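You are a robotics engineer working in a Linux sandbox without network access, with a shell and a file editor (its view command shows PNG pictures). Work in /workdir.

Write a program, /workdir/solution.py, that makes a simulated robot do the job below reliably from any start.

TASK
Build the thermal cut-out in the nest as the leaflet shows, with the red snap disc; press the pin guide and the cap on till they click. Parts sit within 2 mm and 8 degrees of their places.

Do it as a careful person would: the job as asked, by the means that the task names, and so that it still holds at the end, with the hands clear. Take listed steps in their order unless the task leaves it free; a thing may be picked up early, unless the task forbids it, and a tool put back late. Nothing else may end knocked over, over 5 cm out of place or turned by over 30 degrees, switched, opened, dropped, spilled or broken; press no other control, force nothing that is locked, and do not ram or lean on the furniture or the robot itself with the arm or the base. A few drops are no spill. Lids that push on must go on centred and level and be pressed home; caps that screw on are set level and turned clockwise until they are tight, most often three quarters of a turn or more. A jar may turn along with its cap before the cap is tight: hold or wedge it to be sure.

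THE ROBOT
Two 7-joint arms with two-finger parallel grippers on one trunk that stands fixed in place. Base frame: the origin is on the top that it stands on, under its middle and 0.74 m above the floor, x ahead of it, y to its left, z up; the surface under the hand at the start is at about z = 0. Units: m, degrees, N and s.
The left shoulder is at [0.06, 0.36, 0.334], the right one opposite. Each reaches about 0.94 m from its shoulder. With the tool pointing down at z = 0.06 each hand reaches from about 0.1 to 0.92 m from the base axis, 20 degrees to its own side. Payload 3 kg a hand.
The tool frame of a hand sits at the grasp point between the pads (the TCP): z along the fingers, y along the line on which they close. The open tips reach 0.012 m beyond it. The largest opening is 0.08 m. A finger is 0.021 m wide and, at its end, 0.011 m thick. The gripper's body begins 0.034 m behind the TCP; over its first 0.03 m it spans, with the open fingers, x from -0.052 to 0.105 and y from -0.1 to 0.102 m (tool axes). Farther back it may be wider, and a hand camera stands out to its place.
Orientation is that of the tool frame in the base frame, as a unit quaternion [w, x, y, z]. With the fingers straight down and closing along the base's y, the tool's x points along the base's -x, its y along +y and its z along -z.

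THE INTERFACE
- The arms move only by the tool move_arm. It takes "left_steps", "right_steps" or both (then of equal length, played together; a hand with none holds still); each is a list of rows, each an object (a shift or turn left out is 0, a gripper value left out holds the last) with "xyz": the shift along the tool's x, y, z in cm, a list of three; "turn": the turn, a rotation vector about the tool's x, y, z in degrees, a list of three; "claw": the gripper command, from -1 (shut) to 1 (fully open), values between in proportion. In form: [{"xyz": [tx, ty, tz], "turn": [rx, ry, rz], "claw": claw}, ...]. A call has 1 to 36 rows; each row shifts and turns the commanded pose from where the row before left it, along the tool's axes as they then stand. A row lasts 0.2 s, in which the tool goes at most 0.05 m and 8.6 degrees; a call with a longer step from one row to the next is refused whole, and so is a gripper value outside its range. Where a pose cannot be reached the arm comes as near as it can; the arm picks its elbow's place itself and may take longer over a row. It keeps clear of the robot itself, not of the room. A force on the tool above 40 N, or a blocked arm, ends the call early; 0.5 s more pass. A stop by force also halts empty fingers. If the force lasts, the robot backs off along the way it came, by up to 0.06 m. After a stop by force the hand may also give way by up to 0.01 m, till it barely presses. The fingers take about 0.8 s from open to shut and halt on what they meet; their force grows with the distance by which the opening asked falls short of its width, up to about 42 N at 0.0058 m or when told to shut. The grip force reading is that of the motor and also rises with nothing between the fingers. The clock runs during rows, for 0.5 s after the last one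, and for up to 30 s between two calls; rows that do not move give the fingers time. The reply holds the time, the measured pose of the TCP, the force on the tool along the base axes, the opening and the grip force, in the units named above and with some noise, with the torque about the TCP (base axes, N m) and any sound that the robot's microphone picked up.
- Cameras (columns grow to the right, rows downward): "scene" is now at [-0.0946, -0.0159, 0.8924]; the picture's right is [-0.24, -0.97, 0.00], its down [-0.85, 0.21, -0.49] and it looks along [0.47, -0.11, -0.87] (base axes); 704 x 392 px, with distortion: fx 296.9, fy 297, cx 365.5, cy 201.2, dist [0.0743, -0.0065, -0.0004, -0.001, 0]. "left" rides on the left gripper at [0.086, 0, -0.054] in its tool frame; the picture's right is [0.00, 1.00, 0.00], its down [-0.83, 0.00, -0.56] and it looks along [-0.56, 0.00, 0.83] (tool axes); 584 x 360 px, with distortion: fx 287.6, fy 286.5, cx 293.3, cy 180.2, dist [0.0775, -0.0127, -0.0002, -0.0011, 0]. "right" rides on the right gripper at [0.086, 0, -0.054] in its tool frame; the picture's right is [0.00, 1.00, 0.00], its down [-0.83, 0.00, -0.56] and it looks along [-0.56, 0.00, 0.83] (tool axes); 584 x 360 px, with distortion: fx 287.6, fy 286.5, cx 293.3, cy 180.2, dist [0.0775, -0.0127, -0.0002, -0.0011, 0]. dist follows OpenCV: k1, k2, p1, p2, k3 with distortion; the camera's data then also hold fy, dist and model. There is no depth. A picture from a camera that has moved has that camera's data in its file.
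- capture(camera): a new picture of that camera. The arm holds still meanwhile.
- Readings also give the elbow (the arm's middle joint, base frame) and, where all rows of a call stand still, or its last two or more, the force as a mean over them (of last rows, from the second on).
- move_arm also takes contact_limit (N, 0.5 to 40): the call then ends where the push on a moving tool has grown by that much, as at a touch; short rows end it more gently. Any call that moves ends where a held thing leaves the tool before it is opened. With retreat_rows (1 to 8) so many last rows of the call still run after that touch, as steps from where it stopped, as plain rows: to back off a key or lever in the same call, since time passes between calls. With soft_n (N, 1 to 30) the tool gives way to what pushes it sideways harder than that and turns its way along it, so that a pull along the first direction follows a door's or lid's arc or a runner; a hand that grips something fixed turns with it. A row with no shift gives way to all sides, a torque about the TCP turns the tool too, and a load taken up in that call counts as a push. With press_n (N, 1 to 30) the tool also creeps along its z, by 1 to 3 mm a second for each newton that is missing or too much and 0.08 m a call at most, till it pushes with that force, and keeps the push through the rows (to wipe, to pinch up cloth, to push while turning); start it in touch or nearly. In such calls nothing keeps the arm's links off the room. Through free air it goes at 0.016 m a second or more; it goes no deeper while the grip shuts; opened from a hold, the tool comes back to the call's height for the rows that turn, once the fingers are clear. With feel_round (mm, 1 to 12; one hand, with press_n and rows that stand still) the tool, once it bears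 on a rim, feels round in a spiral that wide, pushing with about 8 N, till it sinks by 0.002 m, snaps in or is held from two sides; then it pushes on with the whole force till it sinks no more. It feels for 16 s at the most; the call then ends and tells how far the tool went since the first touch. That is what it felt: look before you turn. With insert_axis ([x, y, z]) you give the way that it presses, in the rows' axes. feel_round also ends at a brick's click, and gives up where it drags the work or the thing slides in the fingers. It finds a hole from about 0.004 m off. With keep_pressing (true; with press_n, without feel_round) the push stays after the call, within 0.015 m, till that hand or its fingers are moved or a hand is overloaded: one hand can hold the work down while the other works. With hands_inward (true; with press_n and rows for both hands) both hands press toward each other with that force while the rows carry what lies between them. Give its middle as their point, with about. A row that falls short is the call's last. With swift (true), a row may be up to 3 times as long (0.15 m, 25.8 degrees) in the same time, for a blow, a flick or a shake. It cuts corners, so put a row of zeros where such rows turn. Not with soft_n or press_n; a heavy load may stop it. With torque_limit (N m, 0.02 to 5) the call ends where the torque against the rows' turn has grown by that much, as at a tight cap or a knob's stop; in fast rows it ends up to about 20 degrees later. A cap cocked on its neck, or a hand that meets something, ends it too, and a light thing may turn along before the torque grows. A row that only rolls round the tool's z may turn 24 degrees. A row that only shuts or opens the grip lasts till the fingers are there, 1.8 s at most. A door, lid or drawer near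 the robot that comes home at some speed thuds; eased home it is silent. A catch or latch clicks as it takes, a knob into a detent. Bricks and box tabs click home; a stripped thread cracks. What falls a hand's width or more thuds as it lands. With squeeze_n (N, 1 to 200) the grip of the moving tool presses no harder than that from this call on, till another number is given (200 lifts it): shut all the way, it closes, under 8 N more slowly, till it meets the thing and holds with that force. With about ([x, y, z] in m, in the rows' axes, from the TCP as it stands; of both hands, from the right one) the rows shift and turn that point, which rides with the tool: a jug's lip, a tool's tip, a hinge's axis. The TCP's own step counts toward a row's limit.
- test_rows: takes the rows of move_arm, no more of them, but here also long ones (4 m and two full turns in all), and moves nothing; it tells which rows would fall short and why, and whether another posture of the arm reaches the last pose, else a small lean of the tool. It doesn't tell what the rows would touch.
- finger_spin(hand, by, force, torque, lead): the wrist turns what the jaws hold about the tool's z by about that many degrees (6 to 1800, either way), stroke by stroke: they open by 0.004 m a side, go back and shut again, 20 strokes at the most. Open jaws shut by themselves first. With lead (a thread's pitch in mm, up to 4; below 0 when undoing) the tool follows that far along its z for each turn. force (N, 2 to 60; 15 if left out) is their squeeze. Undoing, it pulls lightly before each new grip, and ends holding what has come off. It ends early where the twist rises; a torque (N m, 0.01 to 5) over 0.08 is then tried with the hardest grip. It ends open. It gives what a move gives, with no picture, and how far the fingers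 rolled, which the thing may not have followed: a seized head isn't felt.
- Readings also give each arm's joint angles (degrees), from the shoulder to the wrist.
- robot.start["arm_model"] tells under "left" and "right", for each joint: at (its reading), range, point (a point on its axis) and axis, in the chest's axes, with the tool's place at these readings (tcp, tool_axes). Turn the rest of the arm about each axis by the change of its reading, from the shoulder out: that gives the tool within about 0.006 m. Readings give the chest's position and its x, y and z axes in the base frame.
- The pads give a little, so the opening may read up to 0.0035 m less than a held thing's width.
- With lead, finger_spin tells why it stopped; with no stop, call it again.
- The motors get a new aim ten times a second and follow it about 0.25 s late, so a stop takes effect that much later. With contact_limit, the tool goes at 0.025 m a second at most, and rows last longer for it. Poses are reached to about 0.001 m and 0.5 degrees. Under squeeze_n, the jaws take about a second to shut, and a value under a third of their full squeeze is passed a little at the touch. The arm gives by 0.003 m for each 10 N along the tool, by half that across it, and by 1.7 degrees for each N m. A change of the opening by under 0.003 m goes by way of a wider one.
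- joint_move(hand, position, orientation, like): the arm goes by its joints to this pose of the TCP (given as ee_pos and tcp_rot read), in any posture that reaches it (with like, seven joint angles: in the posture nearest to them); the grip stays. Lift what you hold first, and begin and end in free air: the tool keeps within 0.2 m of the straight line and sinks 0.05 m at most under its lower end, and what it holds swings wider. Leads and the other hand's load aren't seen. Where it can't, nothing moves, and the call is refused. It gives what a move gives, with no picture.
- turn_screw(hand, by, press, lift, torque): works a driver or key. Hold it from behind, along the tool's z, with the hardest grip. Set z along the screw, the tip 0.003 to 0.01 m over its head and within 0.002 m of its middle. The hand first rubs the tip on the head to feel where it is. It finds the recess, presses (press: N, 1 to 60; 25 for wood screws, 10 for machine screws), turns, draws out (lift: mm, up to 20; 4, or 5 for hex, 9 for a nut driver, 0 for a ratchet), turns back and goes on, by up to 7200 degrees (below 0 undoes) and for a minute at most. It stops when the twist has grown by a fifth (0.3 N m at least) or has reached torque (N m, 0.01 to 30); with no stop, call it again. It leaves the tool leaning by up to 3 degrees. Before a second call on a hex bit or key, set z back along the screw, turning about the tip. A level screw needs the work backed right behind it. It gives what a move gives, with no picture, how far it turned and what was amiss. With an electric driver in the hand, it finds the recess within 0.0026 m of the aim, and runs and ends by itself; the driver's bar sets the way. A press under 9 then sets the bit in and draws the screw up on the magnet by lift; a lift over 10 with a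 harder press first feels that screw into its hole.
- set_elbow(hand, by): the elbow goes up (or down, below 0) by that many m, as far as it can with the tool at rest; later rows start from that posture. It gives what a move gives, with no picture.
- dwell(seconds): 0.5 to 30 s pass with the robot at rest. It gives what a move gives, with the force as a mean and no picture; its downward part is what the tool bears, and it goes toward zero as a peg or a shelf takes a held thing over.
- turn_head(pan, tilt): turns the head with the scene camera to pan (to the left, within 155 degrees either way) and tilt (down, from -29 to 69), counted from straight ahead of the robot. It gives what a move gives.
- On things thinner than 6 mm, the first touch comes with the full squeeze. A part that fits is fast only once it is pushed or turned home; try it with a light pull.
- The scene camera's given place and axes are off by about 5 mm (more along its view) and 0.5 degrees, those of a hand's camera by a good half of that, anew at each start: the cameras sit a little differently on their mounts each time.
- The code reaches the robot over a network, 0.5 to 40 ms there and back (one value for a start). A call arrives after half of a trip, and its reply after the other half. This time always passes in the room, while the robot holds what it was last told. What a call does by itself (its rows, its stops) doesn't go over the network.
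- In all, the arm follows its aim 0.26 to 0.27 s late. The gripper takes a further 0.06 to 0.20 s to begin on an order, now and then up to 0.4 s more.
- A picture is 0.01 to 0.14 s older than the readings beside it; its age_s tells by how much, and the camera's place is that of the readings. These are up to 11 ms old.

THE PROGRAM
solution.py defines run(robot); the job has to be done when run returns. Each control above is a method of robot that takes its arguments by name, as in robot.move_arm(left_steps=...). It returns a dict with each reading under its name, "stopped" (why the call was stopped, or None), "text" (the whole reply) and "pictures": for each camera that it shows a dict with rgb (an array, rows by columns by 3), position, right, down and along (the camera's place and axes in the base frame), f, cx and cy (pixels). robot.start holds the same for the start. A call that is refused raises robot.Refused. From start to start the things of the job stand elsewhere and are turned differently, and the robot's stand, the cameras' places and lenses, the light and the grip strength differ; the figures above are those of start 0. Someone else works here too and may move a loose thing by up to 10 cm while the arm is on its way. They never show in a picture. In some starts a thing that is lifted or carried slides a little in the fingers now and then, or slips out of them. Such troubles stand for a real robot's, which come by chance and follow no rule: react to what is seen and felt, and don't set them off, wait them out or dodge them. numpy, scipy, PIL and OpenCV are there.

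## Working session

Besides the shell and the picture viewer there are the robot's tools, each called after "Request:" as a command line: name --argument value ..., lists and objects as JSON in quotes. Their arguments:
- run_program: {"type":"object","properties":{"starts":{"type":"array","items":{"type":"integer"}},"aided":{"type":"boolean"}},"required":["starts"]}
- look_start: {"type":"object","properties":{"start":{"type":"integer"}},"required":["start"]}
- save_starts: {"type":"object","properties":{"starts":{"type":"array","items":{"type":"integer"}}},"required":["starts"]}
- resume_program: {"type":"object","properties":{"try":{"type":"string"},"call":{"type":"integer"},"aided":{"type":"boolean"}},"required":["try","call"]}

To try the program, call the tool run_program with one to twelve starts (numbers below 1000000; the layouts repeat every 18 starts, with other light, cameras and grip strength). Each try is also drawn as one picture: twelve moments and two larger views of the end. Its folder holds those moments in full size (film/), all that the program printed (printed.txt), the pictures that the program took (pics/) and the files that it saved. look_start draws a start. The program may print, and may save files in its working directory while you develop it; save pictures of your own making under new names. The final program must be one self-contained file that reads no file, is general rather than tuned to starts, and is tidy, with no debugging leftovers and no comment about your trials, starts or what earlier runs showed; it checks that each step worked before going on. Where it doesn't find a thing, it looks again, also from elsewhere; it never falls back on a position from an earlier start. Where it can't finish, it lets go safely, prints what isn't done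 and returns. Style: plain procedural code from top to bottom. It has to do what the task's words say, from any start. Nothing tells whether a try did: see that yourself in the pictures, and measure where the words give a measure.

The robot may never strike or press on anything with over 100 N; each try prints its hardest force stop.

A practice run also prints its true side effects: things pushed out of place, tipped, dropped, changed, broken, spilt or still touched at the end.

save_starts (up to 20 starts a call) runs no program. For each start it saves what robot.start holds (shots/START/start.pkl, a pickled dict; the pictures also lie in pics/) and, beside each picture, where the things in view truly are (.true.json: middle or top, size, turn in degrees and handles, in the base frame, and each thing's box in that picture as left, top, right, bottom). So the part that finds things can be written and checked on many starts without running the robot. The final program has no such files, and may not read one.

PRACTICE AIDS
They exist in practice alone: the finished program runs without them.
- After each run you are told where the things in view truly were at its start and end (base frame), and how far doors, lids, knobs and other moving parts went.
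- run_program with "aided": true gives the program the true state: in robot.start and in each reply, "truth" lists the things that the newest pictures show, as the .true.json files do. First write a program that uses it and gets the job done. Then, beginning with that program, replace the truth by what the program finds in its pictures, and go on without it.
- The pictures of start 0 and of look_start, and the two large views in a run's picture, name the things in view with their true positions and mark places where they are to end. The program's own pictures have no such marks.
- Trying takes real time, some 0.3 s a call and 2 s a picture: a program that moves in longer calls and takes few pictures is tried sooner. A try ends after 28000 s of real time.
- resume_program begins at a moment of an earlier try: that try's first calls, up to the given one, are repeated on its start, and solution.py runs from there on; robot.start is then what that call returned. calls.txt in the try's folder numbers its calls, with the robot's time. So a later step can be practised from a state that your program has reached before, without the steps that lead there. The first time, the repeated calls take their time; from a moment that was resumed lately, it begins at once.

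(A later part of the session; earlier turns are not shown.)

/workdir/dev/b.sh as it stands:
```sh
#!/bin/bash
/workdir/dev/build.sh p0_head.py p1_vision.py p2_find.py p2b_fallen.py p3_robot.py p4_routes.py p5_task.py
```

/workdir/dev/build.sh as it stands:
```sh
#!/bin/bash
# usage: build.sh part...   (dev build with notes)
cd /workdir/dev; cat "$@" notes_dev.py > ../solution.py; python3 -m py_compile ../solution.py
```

```bash
cd /workdir; for s in 15 13 9 2; do echo "== $s"; ls runs/053_start$s | tr '\n' ' '; echo; f=$(find runs/053_start$s -name log.txt); grep -E "STAGE|TURNED|LOST|UNFIN|REFAST" $f | cut -c1-170; grep -c leant $(find runs/053_start$s -name replies.txt); done
```

```text
== 15
calls.txt film film.png log.txt pics printed.txt replies.txt solution.py v008.pkl v012.pkl v019.pkl v023.pkl v030.pkl v034.pkl v038.pkl v042.pkl v051.pkl v055.pkl v059.pkl v063.pkl v071.pkl v075.pkl v082.pkl v086.pkl v1000.pkl v1004.pkl v1008.pkl v1012.pkl v1019.pkl v1024.pkl v1033.pkl v105.pkl v1055.pkl v1062.pkl v1067.pkl v1083.pkl v1093.pkl v1100.pkl v1104.pkl v1108.pkl v1112.pkl v1137.pkl v1141.pkl v1145.pkl v1149.pkl v1154.pkl v1158.pkl v1162.pkl v1166.pkl v1196.pkl v1200.pkl v1204.pkl v1208.pkl v121.pkl v1235.pkl v1239.pkl v1243.pkl v1247.pkl v1255.pkl v1259.pkl v1266.pkl v1270.pkl v1277.pkl v1281.pkl v1285.pkl v1292.pkl v1296.pkl v1300.pkl v1307.pkl v1311.pkl v1315.pkl v1323.pkl v1327.pkl v1331.pkl v1336.pkl v1340.pkl v1344.pkl v1348.pkl v1355.pkl v1359.pkl v1366.pkl v137.pkl v1370.pkl v1378.pkl v1382.pkl v1386.pkl v1393.pkl v1397.pkl v1401.pkl v1408.pkl v1412.pkl v1416.pkl v1423.pkl v1427.pkl v1431.pkl v1436.pkl v1440.pkl v1444.pkl v1448.pkl v1475.pkl v1479.pkl v1483.pkl v1487.pkl v1497.pkl v1502.pkl v1516.pkl v153.pkl v1536.pkl v416.pkl v420.pkl v424.pkl v428.pkl v459.pkl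 v463.pkl v467.pkl v471.pkl v476.pkl v480.pkl v484.pkl v488.pkl v514.pkl v518.pkl v522.pkl v526.pkl v558.pkl v562.pkl v566.pkl v570.pkl v577.pkl v582.pkl v596.pkl v603.pkl v613.pkl v618.pkl v630.pkl v640.pkl v656.pkl v661.pkl v674.pkl v681.pkl v696.pkl v703.pkl v708.pkl v719.pkl v732.pkl v739.pkl v743.pkl v747.pkl v751.pkl v775.pkl v779.pkl v783.pkl v787.pkl v807.pkl v811.pkl v815.pkl v819.pkl v840.pkl v844.pkl v848.pkl v852.pkl v857.pkl v861.pkl v865.pkl v869.pkl v892.pkl v896.pkl v900.pkl v904.pkl v927.pkl v931.pkl v935.pkl v939.pkl v961.pkl v965.pkl v969.pkl v973.pkl 
[153 158s 150w] STAGE body 0 [0]
[428 252s 474w] STAGE body 1 [90]
[471 344s 578w] STAGE body 2 [180]
[471 344s 578w] TURNED OVER body
[751 816s 943w] STAGE guide 0 [0]
[787 891s 1013w] STAGE guide 1 [90]
[802 941s 1040w] LOST guide [378.6   -7.47  23.19 -92.47  89.02] [379.7  -22.6  140.1  -86.51   7.94]
[819 959s 1074w] STAGE guide 2 [0]
[835 1004s 1090w] LOST guide [382.27 -71.55  12.5  -87.17   0.  ] [380.5  -72.9  139.7  -86.58   4.89]
[852 1022s 1126w] STAGE guide 3 [180]
[852 1022s 1126w] TURNED OVER guide
[887 1106s 1173w] LOST guide [ 388.45 -100.15   12.73 -179.71    0.72] [ 382.6   -10.1   139.2  -179.65    1.89]
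[1112 1467s 1425w] STAGE cap 0 [0]
[1149 1540s 1469w] STAGE cap 1 [180]
[1149 1540s 1469w] TURNED OVER cap
0
== 13
calls.txt film film.png log.txt pics printed.txt replies.txt solution.py v009.pkl v013.pkl v020.pkl v024.pkl v031.pkl v035.pkl v039.pkl v043.pkl v051.pkl v055.pkl v059.pkl v063.pkl v071.pkl v075.pkl v082.pkl v086.pkl v1007.pkl v1011.pkl v1015.pkl v1019.pkl v1043.pkl v1047.pkl v1051.pkl v1055.pkl v106.pkl v1084.pkl v1088.pkl v1092.pkl v1096.pkl v1117.pkl v1121.pkl v1125.pkl v1129.pkl v1136.pkl v1141.pkl v1153.pkl v1182.pkl v130.pkl v147.pkl v164.pkl v196.pkl v200.pkl v204.pkl v208.pkl v229.pkl v233.pkl v237.pkl v241.pkl v265.pkl v269.pkl v273.pkl v277.pkl v282.pkl v286.pkl v290.pkl v294.pkl v319.pkl v323.pkl v327.pkl v331.pkl v356.pkl v360.pkl v364.pkl v368.pkl v378.pkl v383.pkl v396.pkl v405.pkl v414.pkl v419.pkl v433.pkl v448.pkl v457.pkl v462.pkl v485.pkl v490.pkl v506.pkl v515.pkl v522.pkl v527.pkl v539.pkl v552.pkl v559.pkl v563.pkl v567.pkl v571.pkl v597.pkl v601.pkl v605.pkl v609.pkl v635.pkl v639.pkl v643.pkl v647.pkl v652.pkl v656.pkl v660.pkl v664.pkl v688.pkl v692.pkl v696.pkl v700.pkl v729.pkl v733.pkl v737.pkl v741.pkl v748.pkl v753.pkl v764.pkl v790.pkl v797.pkl v802.pkl v815.pkl v828.pkl v833.pkl v837.pkl v841.pkl v845.pkl v872.pkl v876.pkl v880.pkl v884.pkl v889.pkl v893.pkl v897.pkl v901.pkl v928.pkl v932.pkl v936.pkl v940.pkl v969.pkl v973.pkl v977.pkl v981.pkl 
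[164 157s 155w] STAGE body 0 [0]
[208 234s 199w] STAGE body 1 [90]
[241 292s 240w] STAGE body 2 [90]
[277 356s 279w] STAGE body 3 [170]
[277 356s 279w] TURNED OVER body
[571 772s 504w] STAGE guide 0 [0]
[609 842s 592w] STAGE guide 1 [90]
[647 922s 666w] STAGE guide 2 [180]
[647 922s 666w] TURNED OVER guide
[845 1259s 936w] STAGE cap 0 [0]
[884 1333s 998w] STAGE cap 1 [180]
[884 1333s 998w] TURNED OVER cap
0
== 9
calls.txt film film.png log.txt pics printed.txt replies.txt solution.py v009.pkl v013.pkl v020.pkl v024.pkl v031.pkl v035.pkl v039.pkl v043.pkl v051.pkl v055.pkl v059.pkl v063.pkl v071.pkl v075.pkl v082.pkl v086.pkl v093.pkl v097.pkl v101.pkl v1012.pkl v1016.pkl v1020.pkl v1024.pkl v105.pkl v1053.pkl v1057.pkl v1061.pkl v1065.pkl v1087.pkl v1091.pkl v1095.pkl v1099.pkl v1108.pkl v1113.pkl v1125.pkl v1153.pkl v137.pkl v141.pkl v145.pkl v149.pkl v174.pkl v178.pkl v182.pkl v186.pkl v191.pkl v195.pkl v199.pkl v203.pkl v298.pkl v302.pkl v318.pkl v323.pkl v339.pkl v348.pkl v357.pkl v362.pkl v374.pkl v388.pkl v395.pkl v400.pkl v426.pkl v431.pkl v444.pkl v455.pkl v465.pkl v474.pkl v479.pkl v491.pkl v499.pkl v504.pkl v508.pkl v512.pkl v516.pkl v542.pkl v546.pkl v550.pkl v554.pkl v559.pkl v563.pkl v567.pkl v571.pkl v598.pkl v602.pkl v606.pkl v610.pkl v615.pkl v619.pkl v623.pkl v627.pkl v653.pkl v657.pkl v661.pkl v665.pkl v693.pkl v697.pkl v701.pkl v705.pkl v712.pkl v717.pkl v734.pkl v760.pkl v767.pkl v772.pkl v784.pkl v793.pkl v798.pkl v802.pkl v806.pkl v810.pkl v837.pkl v841.pkl v845.pkl v849.pkl v854.pkl v858.pkl v862.pkl v866.pkl v892.pkl v896.pkl v900.pkl v904.pkl v931.pkl v935.pkl v939.pkl v943.pkl v972.pkl v976.pkl v980.pkl v984.pkl 
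[105 150s 122w] STAGE body 0 [0]
[149 226s 165w] STAGE body 1 [90]
[186 294s 208w] STAGE body 2 [170]
[186 294s 208w] TURNED OVER body
[516 646s 408w] STAGE guide 0 [0]
[554 714s 470w] STAGE guide 1 [90]
[571 756s 493w] STAGE guide 2 [90]
[610 824s 580w] STAGE guide 3 [180]
[610 824s 580w] TURNED OVER guide
[810 1171s 875w] STAGE cap 0 [0]
[849 1242s 922w] STAGE cap 1 [180]
[849 1242s 922w] TURNED OVER cap
0
== 2
calls.txt film film.png log.txt pics printed.txt replies.txt solution.py v008.pkl v012.pkl v019.pkl v023.pkl v030.pkl v034.pkl v038.pkl v042.pkl v050.pkl v054.pkl v058.pkl v062.pkl v076.pkl v080.pkl v087.pkl v091.pkl v098.pkl v1007.pkl v102.pkl v1020.pkl v1027.pkl v1031.pkl v1035.pkl v1039.pkl v106.pkl v1064.pkl v1068.pkl v1072.pkl v1076.pkl v1081.pkl v1085.pkl v1089.pkl v1093.pkl v110.pkl v1118.pkl v1122.pkl v1126.pkl v1130.pkl v1152.pkl v1156.pkl v1160.pkl v1164.pkl v1188.pkl v1192.pkl v1196.pkl v1200.pkl v1207.pkl v1212.pkl v1225.pkl v1243.pkl v136.pkl v140.pkl v156.pkl v160.pkl v198.pkl v202.pkl v206.pkl v210.pkl v250.pkl v254.pkl v258.pkl v262.pkl v295.pkl v299.pkl v303.pkl v307.pkl v312.pkl v316.pkl v320.pkl v324.pkl v351.pkl v355.pkl v359.pkl v363.pkl v392.pkl v396.pkl v400.pkl v404.pkl v414.pkl v419.pkl v432.pkl v446.pkl v453.pkl v458.pkl v467.pkl v476.pkl v485.pkl v490.pkl v500.pkl v509.pkl v516.pkl v521.pkl v531.pkl v540.pkl v551.pkl v555.pkl v559.pkl v575.pkl v601.pkl v605.pkl v609.pkl v613.pkl v641.pkl v645.pkl v649.pkl v653.pkl v677.pkl v681.pkl v685.pkl v689.pkl v694.pkl v698.pkl v702.pkl v706.pkl v735.pkl v739.pkl v743.pkl v747.pkl v771.pkl v775.pkl v779.pkl v783.pkl v807.pkl v811.pkl v815.pkl v819.pkl v842.pkl v846.pkl v850.pkl v854.pkl v879.pkl v883.pkl v887.pkl v891.pkl v914.pkl v918.pkl v922.pkl v926.pkl v933.pkl v938.pkl v951.pkl v981.pkl v988.pkl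 v993.pkl 
[110 162s 139w] STAGE body 0 [0]
[160 242s 186w] STAGE body 1 [90]
[193 298s 210w] LOST body [ 240.88 -139.82   19.9   172.82   88.83] [222.5  -33.9   33.6  -88.4   48.96]
[210 318s 236w] STAGE body 2 [0]
[262 395s 282w] STAGE body 3 [90]
[307 474s 327w] STAGE body 4 [170]
[307 474s 327w] TURNED OVER body
[575 874s 640w] STAGE guide 0 [0]
[596 928s 665w] LOST guide [177.88 127.42  12.5   96.12   0.  ] [170.3  126.   123.2    6.18  21.81]
[613 949s 715w] STAGE guide 1 [0]
[653 1028s 797w] STAGE guide 2 [90]
[689 1112s 870w] STAGE guide 3 [180]
[689 1112s 870w] TURNED OVER guide
[730 1208s 919w] LOST guide [ 320.35  -83.92   12.58 -117.37    0.24] [328.7  -88.4  140.5  151.88   3.39]
[802 1352s 1046w] LOST guide [ 335.99  -89.38   12.71 -120.52    0.68] [ 299.4  -138.5    46.2   101.71   57.68]
[1039 1741s 1326w] STAGE cap 0 [0]
[1076 1810s 1367w] STAGE cap 1 [180]
[1076 1810s 1367w] TURNED OVER cap
[1254 2113s 1541w] REFASTENED right True False
0
```

```bash
cd /workdir && awk -F'[][ ]' '$2>=1140' runs/053_start15/log.txt | grep -vE "settled|  seen|test|view" | cut -c1-210 | head -70
```

```text
[1149 1540s 1469w]    RECOVER truth [([0.331, -0.025, 0.006], 114.0, 180)]
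[1149 1540s 1469w] RECOVER cap [340.   -49.94] 4 [331.46 -25.15  13.4  151.89   3.96] [-0.02 -0.07 -1.  ] 0.63
[1149 1540s 1469w] STAGE cap 1 [180]
[1149 1540s 1469w] TURNED OVER cap
[1166 1571s 1490w]    RECOVER truth [([0.331, -0.025, 0.006], 114.0, 180)]
[1166 1571s 1490w] RECOVER cap [331.46 -25.15] 4 [331.28 -25.34  13.44  42.58   4.09] [-0.05  0.05 -1.  ] 0.65
[1168 1590s 1501w] joint move right [21.7, -52.4, -27.5, 153.8, -21.7, 76.1, 9.7]
[1169 1592s 1502w]    now [-15.9, -46.6, 3.9, 155.1, 3.0, 71.4, -14.2]
[1171 1592s 1502w] plan aside cap left [330.89 -33.5   17.13 -92.57  45.  ] to [340.   -29.94   0.    42.43   0.  ] cost 35.39
[1185 1611s 1508w] gripped cap opening 39.60 [-0.31 -0.19  0.29 -0.26 -0.1   0.22]
[1189 1623s 1513w] set down cap [-0.35  0.8   1.16  0.03  0.06 -0.03]
[1208 1642s 1534w]    RECOVER truth [([0.306, -0.029, 0.006], 25.0, 180)]
[1208 1642s 1534w] RECOVER cap [340.   -29.94] 4 [ 306.12  -29.38   12.81 -149.19    2.16] [ 0.03 -0.01 -1.  ] 0.72
[1212 1666s 1548w] plan aside cap right [ 312.55  -22.72   16.98 -134.19   30.  ] to [360.   -69.94   0.   120.81   0.  ] cost 34.59
[1224 1686s 1556w] gripped cap opening 39.30 [ 0.03  0.08  0.65 -0.08  0.02 -0.13]
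[1228 1699s 1562w] set down cap [-0.8   0.5  -0.35  0.34  0.07 -0.05]
[1247 1721s 1583w]    RECOVER truth [([0.361, -0.075, 0.021], -164.0, 90)]
[1247 1721s 1583w] RECOVER cap [360.   -69.94] 4 [354.54 -66.46  22.19 -90.49  81.23] [-0.37  0.92 -0.15] 0.22
[1247 1721s 1583w] no plan cap 0
[1249 1735s 1587w] joint move right [21.7, -52.5, -27.1, 153.9, -21.7, 76.4, 10.0]
[1250 1737s 1587w]    now [-15.8, -46.7, 4.0, 155.1, 2.9, 71.4, -14.0]
[1270 1754s 1602w] survey [('spare disc', [420.0, 69.0, -0.0], 0.69)]
[1300 1790s 1628w] survey [('spare disc', [420.0, 69.0, -0.0], 0.76)]
[1317 1822s 1638w] joint move left [13.0, -49.2, -20.6, 153.7, -15.8, 74.0, 3.6]
[1318 1823s 1638w]    now [-15.8, -46.5, 3.8, 155.0, 3.0, 71.6, -14.4]
[1331 1837s 1658w] survey [('spare disc', [420.0, 69.0, -0.0], 0.79)]
[1348 1883s 1691w]    RECOVER truth [([0.361, -0.075, 0.021], -164.0, 90)]
[1348 1883s 1691w] RECOVER cap [360.   -69.94] 4 [361.68 -74.46  22.97 138.64  71.4 ] [-0.37 -0.87 -0.32] 0.24
[1348 1883s 1691w] no plan cap 0
[1370 1913s 1708w] survey [('spare disc', [420.0, 70.0, -0.0], 0.69)]
[1372 1923s 1710w] joint move right [13.2, -50.0, -20.7, 155.1, -15.7, 73.7, 3.9]
[1373 1924s 1711w]    now [-15.6, -46.7, 3.8, 155.2, 2.8, 71.3, -13.7]
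[1401 1950s 1732w] survey [('spare disc', [420.0, 70.0, -0.0], 0.77)]
[1431 1994s 1759w] survey [('spare disc', [420.0, 70.0, -0.0], 0.79)]
[1448 2039s 1791w]    RECOVER truth [([0.361, -0.075, 0.021], -164.0, 90)]
[1448 2039s 1791w] RECOVER cap [360.   -69.94] 4 [358.89 -67.12  21.39  85.12  85.98] [ 0.19 -0.98 -0.07] 0.44
[1452 2057s 1800w] plan aside cap left [360.4  -81.32  17.21 -89.28  45.  ] to [360.   -69.94   0.    60.72   0.  ] cost 16.57
[1464 2077s 1806w] gripped cap opening 40.30 [ 0.15  0.1   0.02 -0.04  0.15  0.  ]
[1468 2089s 1810w] set down cap [ 0.3  -0.83 -0.66 -0.13 -0.03 -0.15]
[1487 2108s 1826w]    RECOVER truth [([0.36, -0.071, 0.006], 2.0, 0)]
[1487 2108s 1826w] RECOVER cap [360.   -69.94] 4 [360.28 -70.81   0.89 -26.07   2.48] [-0.04 -0.    1.  ] 0.60
[1489 2120s 1830w] joint move left [14.2, -49.6, -21.7, 154.5, -16.7, 73.7, 4.1]
[1490 2122s 1830w]    now [-15.9, -46.5, 3.9, 155.0, 3.0, 71.5, -14.1]
[1492 2122s 1830w] plan cap right [360.28 -70.81  15.1   78.93   0.  ] cost 0.49
[1502 2131s 1834w] hover cap [360.53 -69.23   0.   -26.07   0.  ] [-0.43  1.51  0.    0.    0.    0.  ] 0.65
[1511 2141s 1837w] gripped cap opening 39.40 [ 0.12  0.22  0.5  -0.07  0.09  0.05]
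[1516 2145s 1840w] held cap opening 39.40 sag 0.00 0.50
[1516 2145s 1840w]    truth cap [ 0.04 -1.31  0.  ] tilt 0 yaw -0.27
[1516 2145s 1840w] carrier [-0.02  0.2   0.    0.    0.    0.04]
[1522 2153s 1843w] lowered [0. 0.] [ 0.06 -0.48 -2.6  -0.02 -0.02  0.22] [0.4, -0.6, -0.3]
[1532 2164s 1847w]    sound: heard snap
[1532 2164s 1847w] pressed cap right 15 [-0.45 -0.07  0.    0.09 -0.07 -0.56] [-1.3, -5.5, 15.2] True
[1536 2168s 1849w] placed cap [299.61 111.89  42.    -0.51   0.  ] [0.24 0.44 0.   0.   0.   0.  ] 0.72
[1538 2172s 1850w] end
```

```bash
cd /workdir && cat dev/p2b_fallen.py
```

```text
# ---------------------------------------------------------------- finding a part that has fallen

CHANCE = np.random.default_rng(0)


def filling(kind):
    """Points spread through the solid of a part."""
    points = CHANCE.uniform(EDGES[kind][:, :3].min(0), EDGES[kind][:, :3].max(0), (20000, 3))
    return points[inside(SHAPES[kind], points)]


FILLING = {kind: filling(kind) for kind in SHAPES}
MIDDLE = {kind: points.mean(0).round() for kind, points in FILLING.items()}


def relief(things):
    """The height of each of the table's cells with these things standing on it."""
    heights = np.zeros(GRID.shape[:2])
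    for thing in things:
        near = np.linalg.norm(GRID - thing['pose'][:2, 3], axis=-1) < 70
        for z in np.arange(1.0, 60.0):
            points = apply(invert(thing['pose']), np.c_[GRID[near], np.full(near.sum(), z - 0.5)])
            heights[near] = np.maximum(heights[near], z * inside(SHAPES[thing['kind']], points))
    return heights


def turn_points(turns, points):
    """The points under each of many rotations."""
    return np.swapaxes(turns @ points.T, 1, 2)


def jolted(turns, sizes):
    """The rotations, each turned further at random by about these angles round the base axes."""
    return Rotation.from_rotvec(CHANCE.normal(size=(len(turns), 3)) * sizes, degrees=True).as_matrix() @ turns


def resting_heights(kind, places, turns, heights):
    """How high a part's middle lies over each place when the part, turned thus, touches the relief."""
    points = turn_points(turns, EDGES[kind][::3, :3] - MIDDLE[kind])
    cells = np.rint((points[..., :2] + places[:, None] - GRID[0, 0]) / CELL).astype(int)
    cells = cells.clip(0, np.array(heights.shape) - 1)
    return (heights[cells[..., 0], cells[..., 1]] - points[..., 2]).max(1)


def lay_down(kind, places, heights):
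    """Rotations in which a part could lie at these places: it tilts till its middle is as low as can be."""
    rolls = CHANCE.choice((0, 0, 90, -90, 180), len(places))
    turns = Rotation.from_euler('xz', np.c_[rolls, CHANCE.uniform(0, 360, len(places))], degrees=True).as_matrix()
    lowest = resting_heights(kind, places, turns, heights)
    for size in np.geomspace(15, 2, 30):
        tilted = jolted(turns, (size, size, 0))
        height = resting_heights(kind, places, tilted, heights)
        turns[height < lowest], lowest = tilted[height < lowest], np.minimum(height, lowest)
    return turns


def pixel_indices(view, points):
    """Row and column of each point, kept within the picture."""
    pixels = np.rint(project(view, points)).astype(int).clip(0, np.array(view['image'].shape[1::-1]) - 1)
    return pixels[..., 1], pixels[..., 0]


def rough_fits(view, mask, kind, middles, turns, blur):
    """For many poses of a part, how well its edges meet the picture's and how much of it lies on its own colour."""
    edges = EDGES[kind][::1 + len(EDGES[kind]) // 130]
    rays = np.einsum('nji,nj->ni', turns, view['camera'][:3, 3] - middles)
    rays /= np.linalg.norm(rays, axis=1)[:, None]
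    seen = ~np.any([inside(SHAPES[kind], edges[:, :3] + step * rays[:, None]) for step in (0.7, 4, 9)], 0)
    points = middles[:, None] + turn_points(turns, edges[:, :3] - MIDDLE[kind])
    along = project(view, points + turn_points(turns, edges[:, 3:])) - project(view, points)
    direction = np.rint(np.arctan2(along[..., 0], -along[..., 1]) / (np.pi / 8)).astype(int) % 8
    strength = edge_maps(view, blur)[(direction, *pixel_indices(view, points))]
    colour = mask[pixel_indices(view, middles[:, None] + turn_points(turns, FILLING[kind][:60] - MIDDLE[kind]))]
    return (strength * seen).sum(1) / seen.sum(1), colour.mean(1)


def top_evidence(view, pose):
    """Above 0 if the cap is closed on the side that this pose says; its top looks even, its hollow is shaded."""
    ray = view['camera'][:3, 3] - apply(pose, MIDDLE['cap'])
    facing = pose[:3, 2] @ ray / np.linalg.norm(ray)
    spots = apply(pose, [ring(radius, height_of('cap') * (facing > 0), 24) for radius in (4, 7, 10, 13, 16)])
    light = np.log(sample(view['image'], project(view, spots)).mean(2) + 20)
    return facing * (0.042 - np.abs(np.diff(light, 2, axis=0)).mean())


def find_fallen(views, kind, spot, things):
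    """Pose and score of a part that lies anyhow near a spot, on the table or on one of the things.
    Many poses in which it could have come to rest are tried, and the best of them are varied in ever smaller steps."""
    heights = relief(things)
    masks = [has_colour(kind, tints(view['image']) - view['table']).astype(np.float32) for view in views]
    near = np.linalg.norm(GRID - spot, axis=-1) < 95
    middles = np.c_[GRID[near], cv2.blur(heights, (7, 7))[near] + MIDDLE[kind][2]]
    odds = np.mean([cv2.blur(mask, (15, 15))[pixel_indices(view, middles)] for view, mask in zip(views, masks)], 0) ** 4
    places = CHANCE.choice(GRID[near], 6000, p=(odds + 1e-6) / (odds + 1e-6).sum())
    turns = lay_down(kind, places, heights)
    for blur, size in ((4, 2.0), (3, 1.5), (3, 1.0), (2, 0.7), (2, 0.5), (1, 0.3), (1, 0)):
        middles = np.c_[places, resting_heights(kind, places, turns, heights)]
        fits = [rough_fits(view, mask, kind, middles, turns, blur) for view, mask in zip(views, masks)]
        edge, colour = np.mean(fits, 0)
        scores = edge * (0.2 + 0.8 * colour)
        best = np.repeat(np.argsort(-scores)[:100], 20)
        places = places[best] + CHANCE.normal(size=(len(best), 2)) * size
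        turns = jolted(turns[best], 4 * size)
    pose = frame(middles[best[0]] - turns[0] @ MIDDLE[kind])
    pose[:3, :3] = turns[0]
    score = np.median([edge_score(view, kind, pose) for view in views]) * min(1.0, 0.4 + colour[best[0]])
    evidence = {'disc': dome_evidence, 'cap': top_evidence}.get(kind)
    if evidence and sum(evidence(view, pose) for view in views) < 0:
        pose = pose @ motion([0, 0, height_of(kind), 180, 0, 0])
    return pose, score
```

```bash
cd /workdir
dev/b.sh && echo ok; cat dev/sum.py; df -h /workdir | tail -1; du -sh runs
```

```text
ok
import sys,glob,re
W=int(sys.argv[2]) if len(sys.argv)>2 else 170
for d in sorted(glob.glob(f'/workdir/runs/{sys.argv[1]}*')):
    try: L=open(d+'/log.txt').read().split('\n')
    except: continue
    print('==',d.split('/')[-1],[l for l in L if l][-1][:40],'| lowers',sum('lowered' in l for l in L),'placed',sum('placed' in l for l in L),'plans',sum('] plan' in l for l in L),'failed tests',sum('  test' in l for l in L))
    for l in L:
        show=any(k in l for k in ('LOST','UNFIN','aside','found again','set down','unfold','RECOV','DROPP','REFAST','pop','not gripped')) or ('no plan' in l and 'body 0' not in l) or ('sound' in l and 'snap' not in l) or ('stopped' in l and 'left the tool' not in l)
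        m=re.search(r'held (\w+) opening \S+ sag (\S+) (\S+)',l)
        if m: show=abs(float(m[2]))>=1.5 or float(m[3])<.36
        m=re.search(r'\] (hover|placed|calibrated) .* (\S+)$',l)
        if m: show=float(m[2])<.45
        m=re.search(r'\] placed .*\] \[(.*?)\]',l)
        if m:
            v=[float(x) for x in m[1].split()]; show|=max(map(abs,v[:2]))>1.5 or abs(v[5])>4.5
        m=re.search(r'pressed \w+ \w+ (\d+) \[(.*?)\] \[(.*?)\]',l)
        if m: show=int(m[1])>16 or 'False' in l or abs(float(m[2].split()[2]))>1.0 or not 11<float(m[3].split(',')[2])<19
        if show: print('  ',re.sub(r'\s+',' ',re.sub(r' \d+s \d+w\]',']',l))[:W])
/dev/vda        252G  9.2G   73G  12% /
7.5G	runs
```

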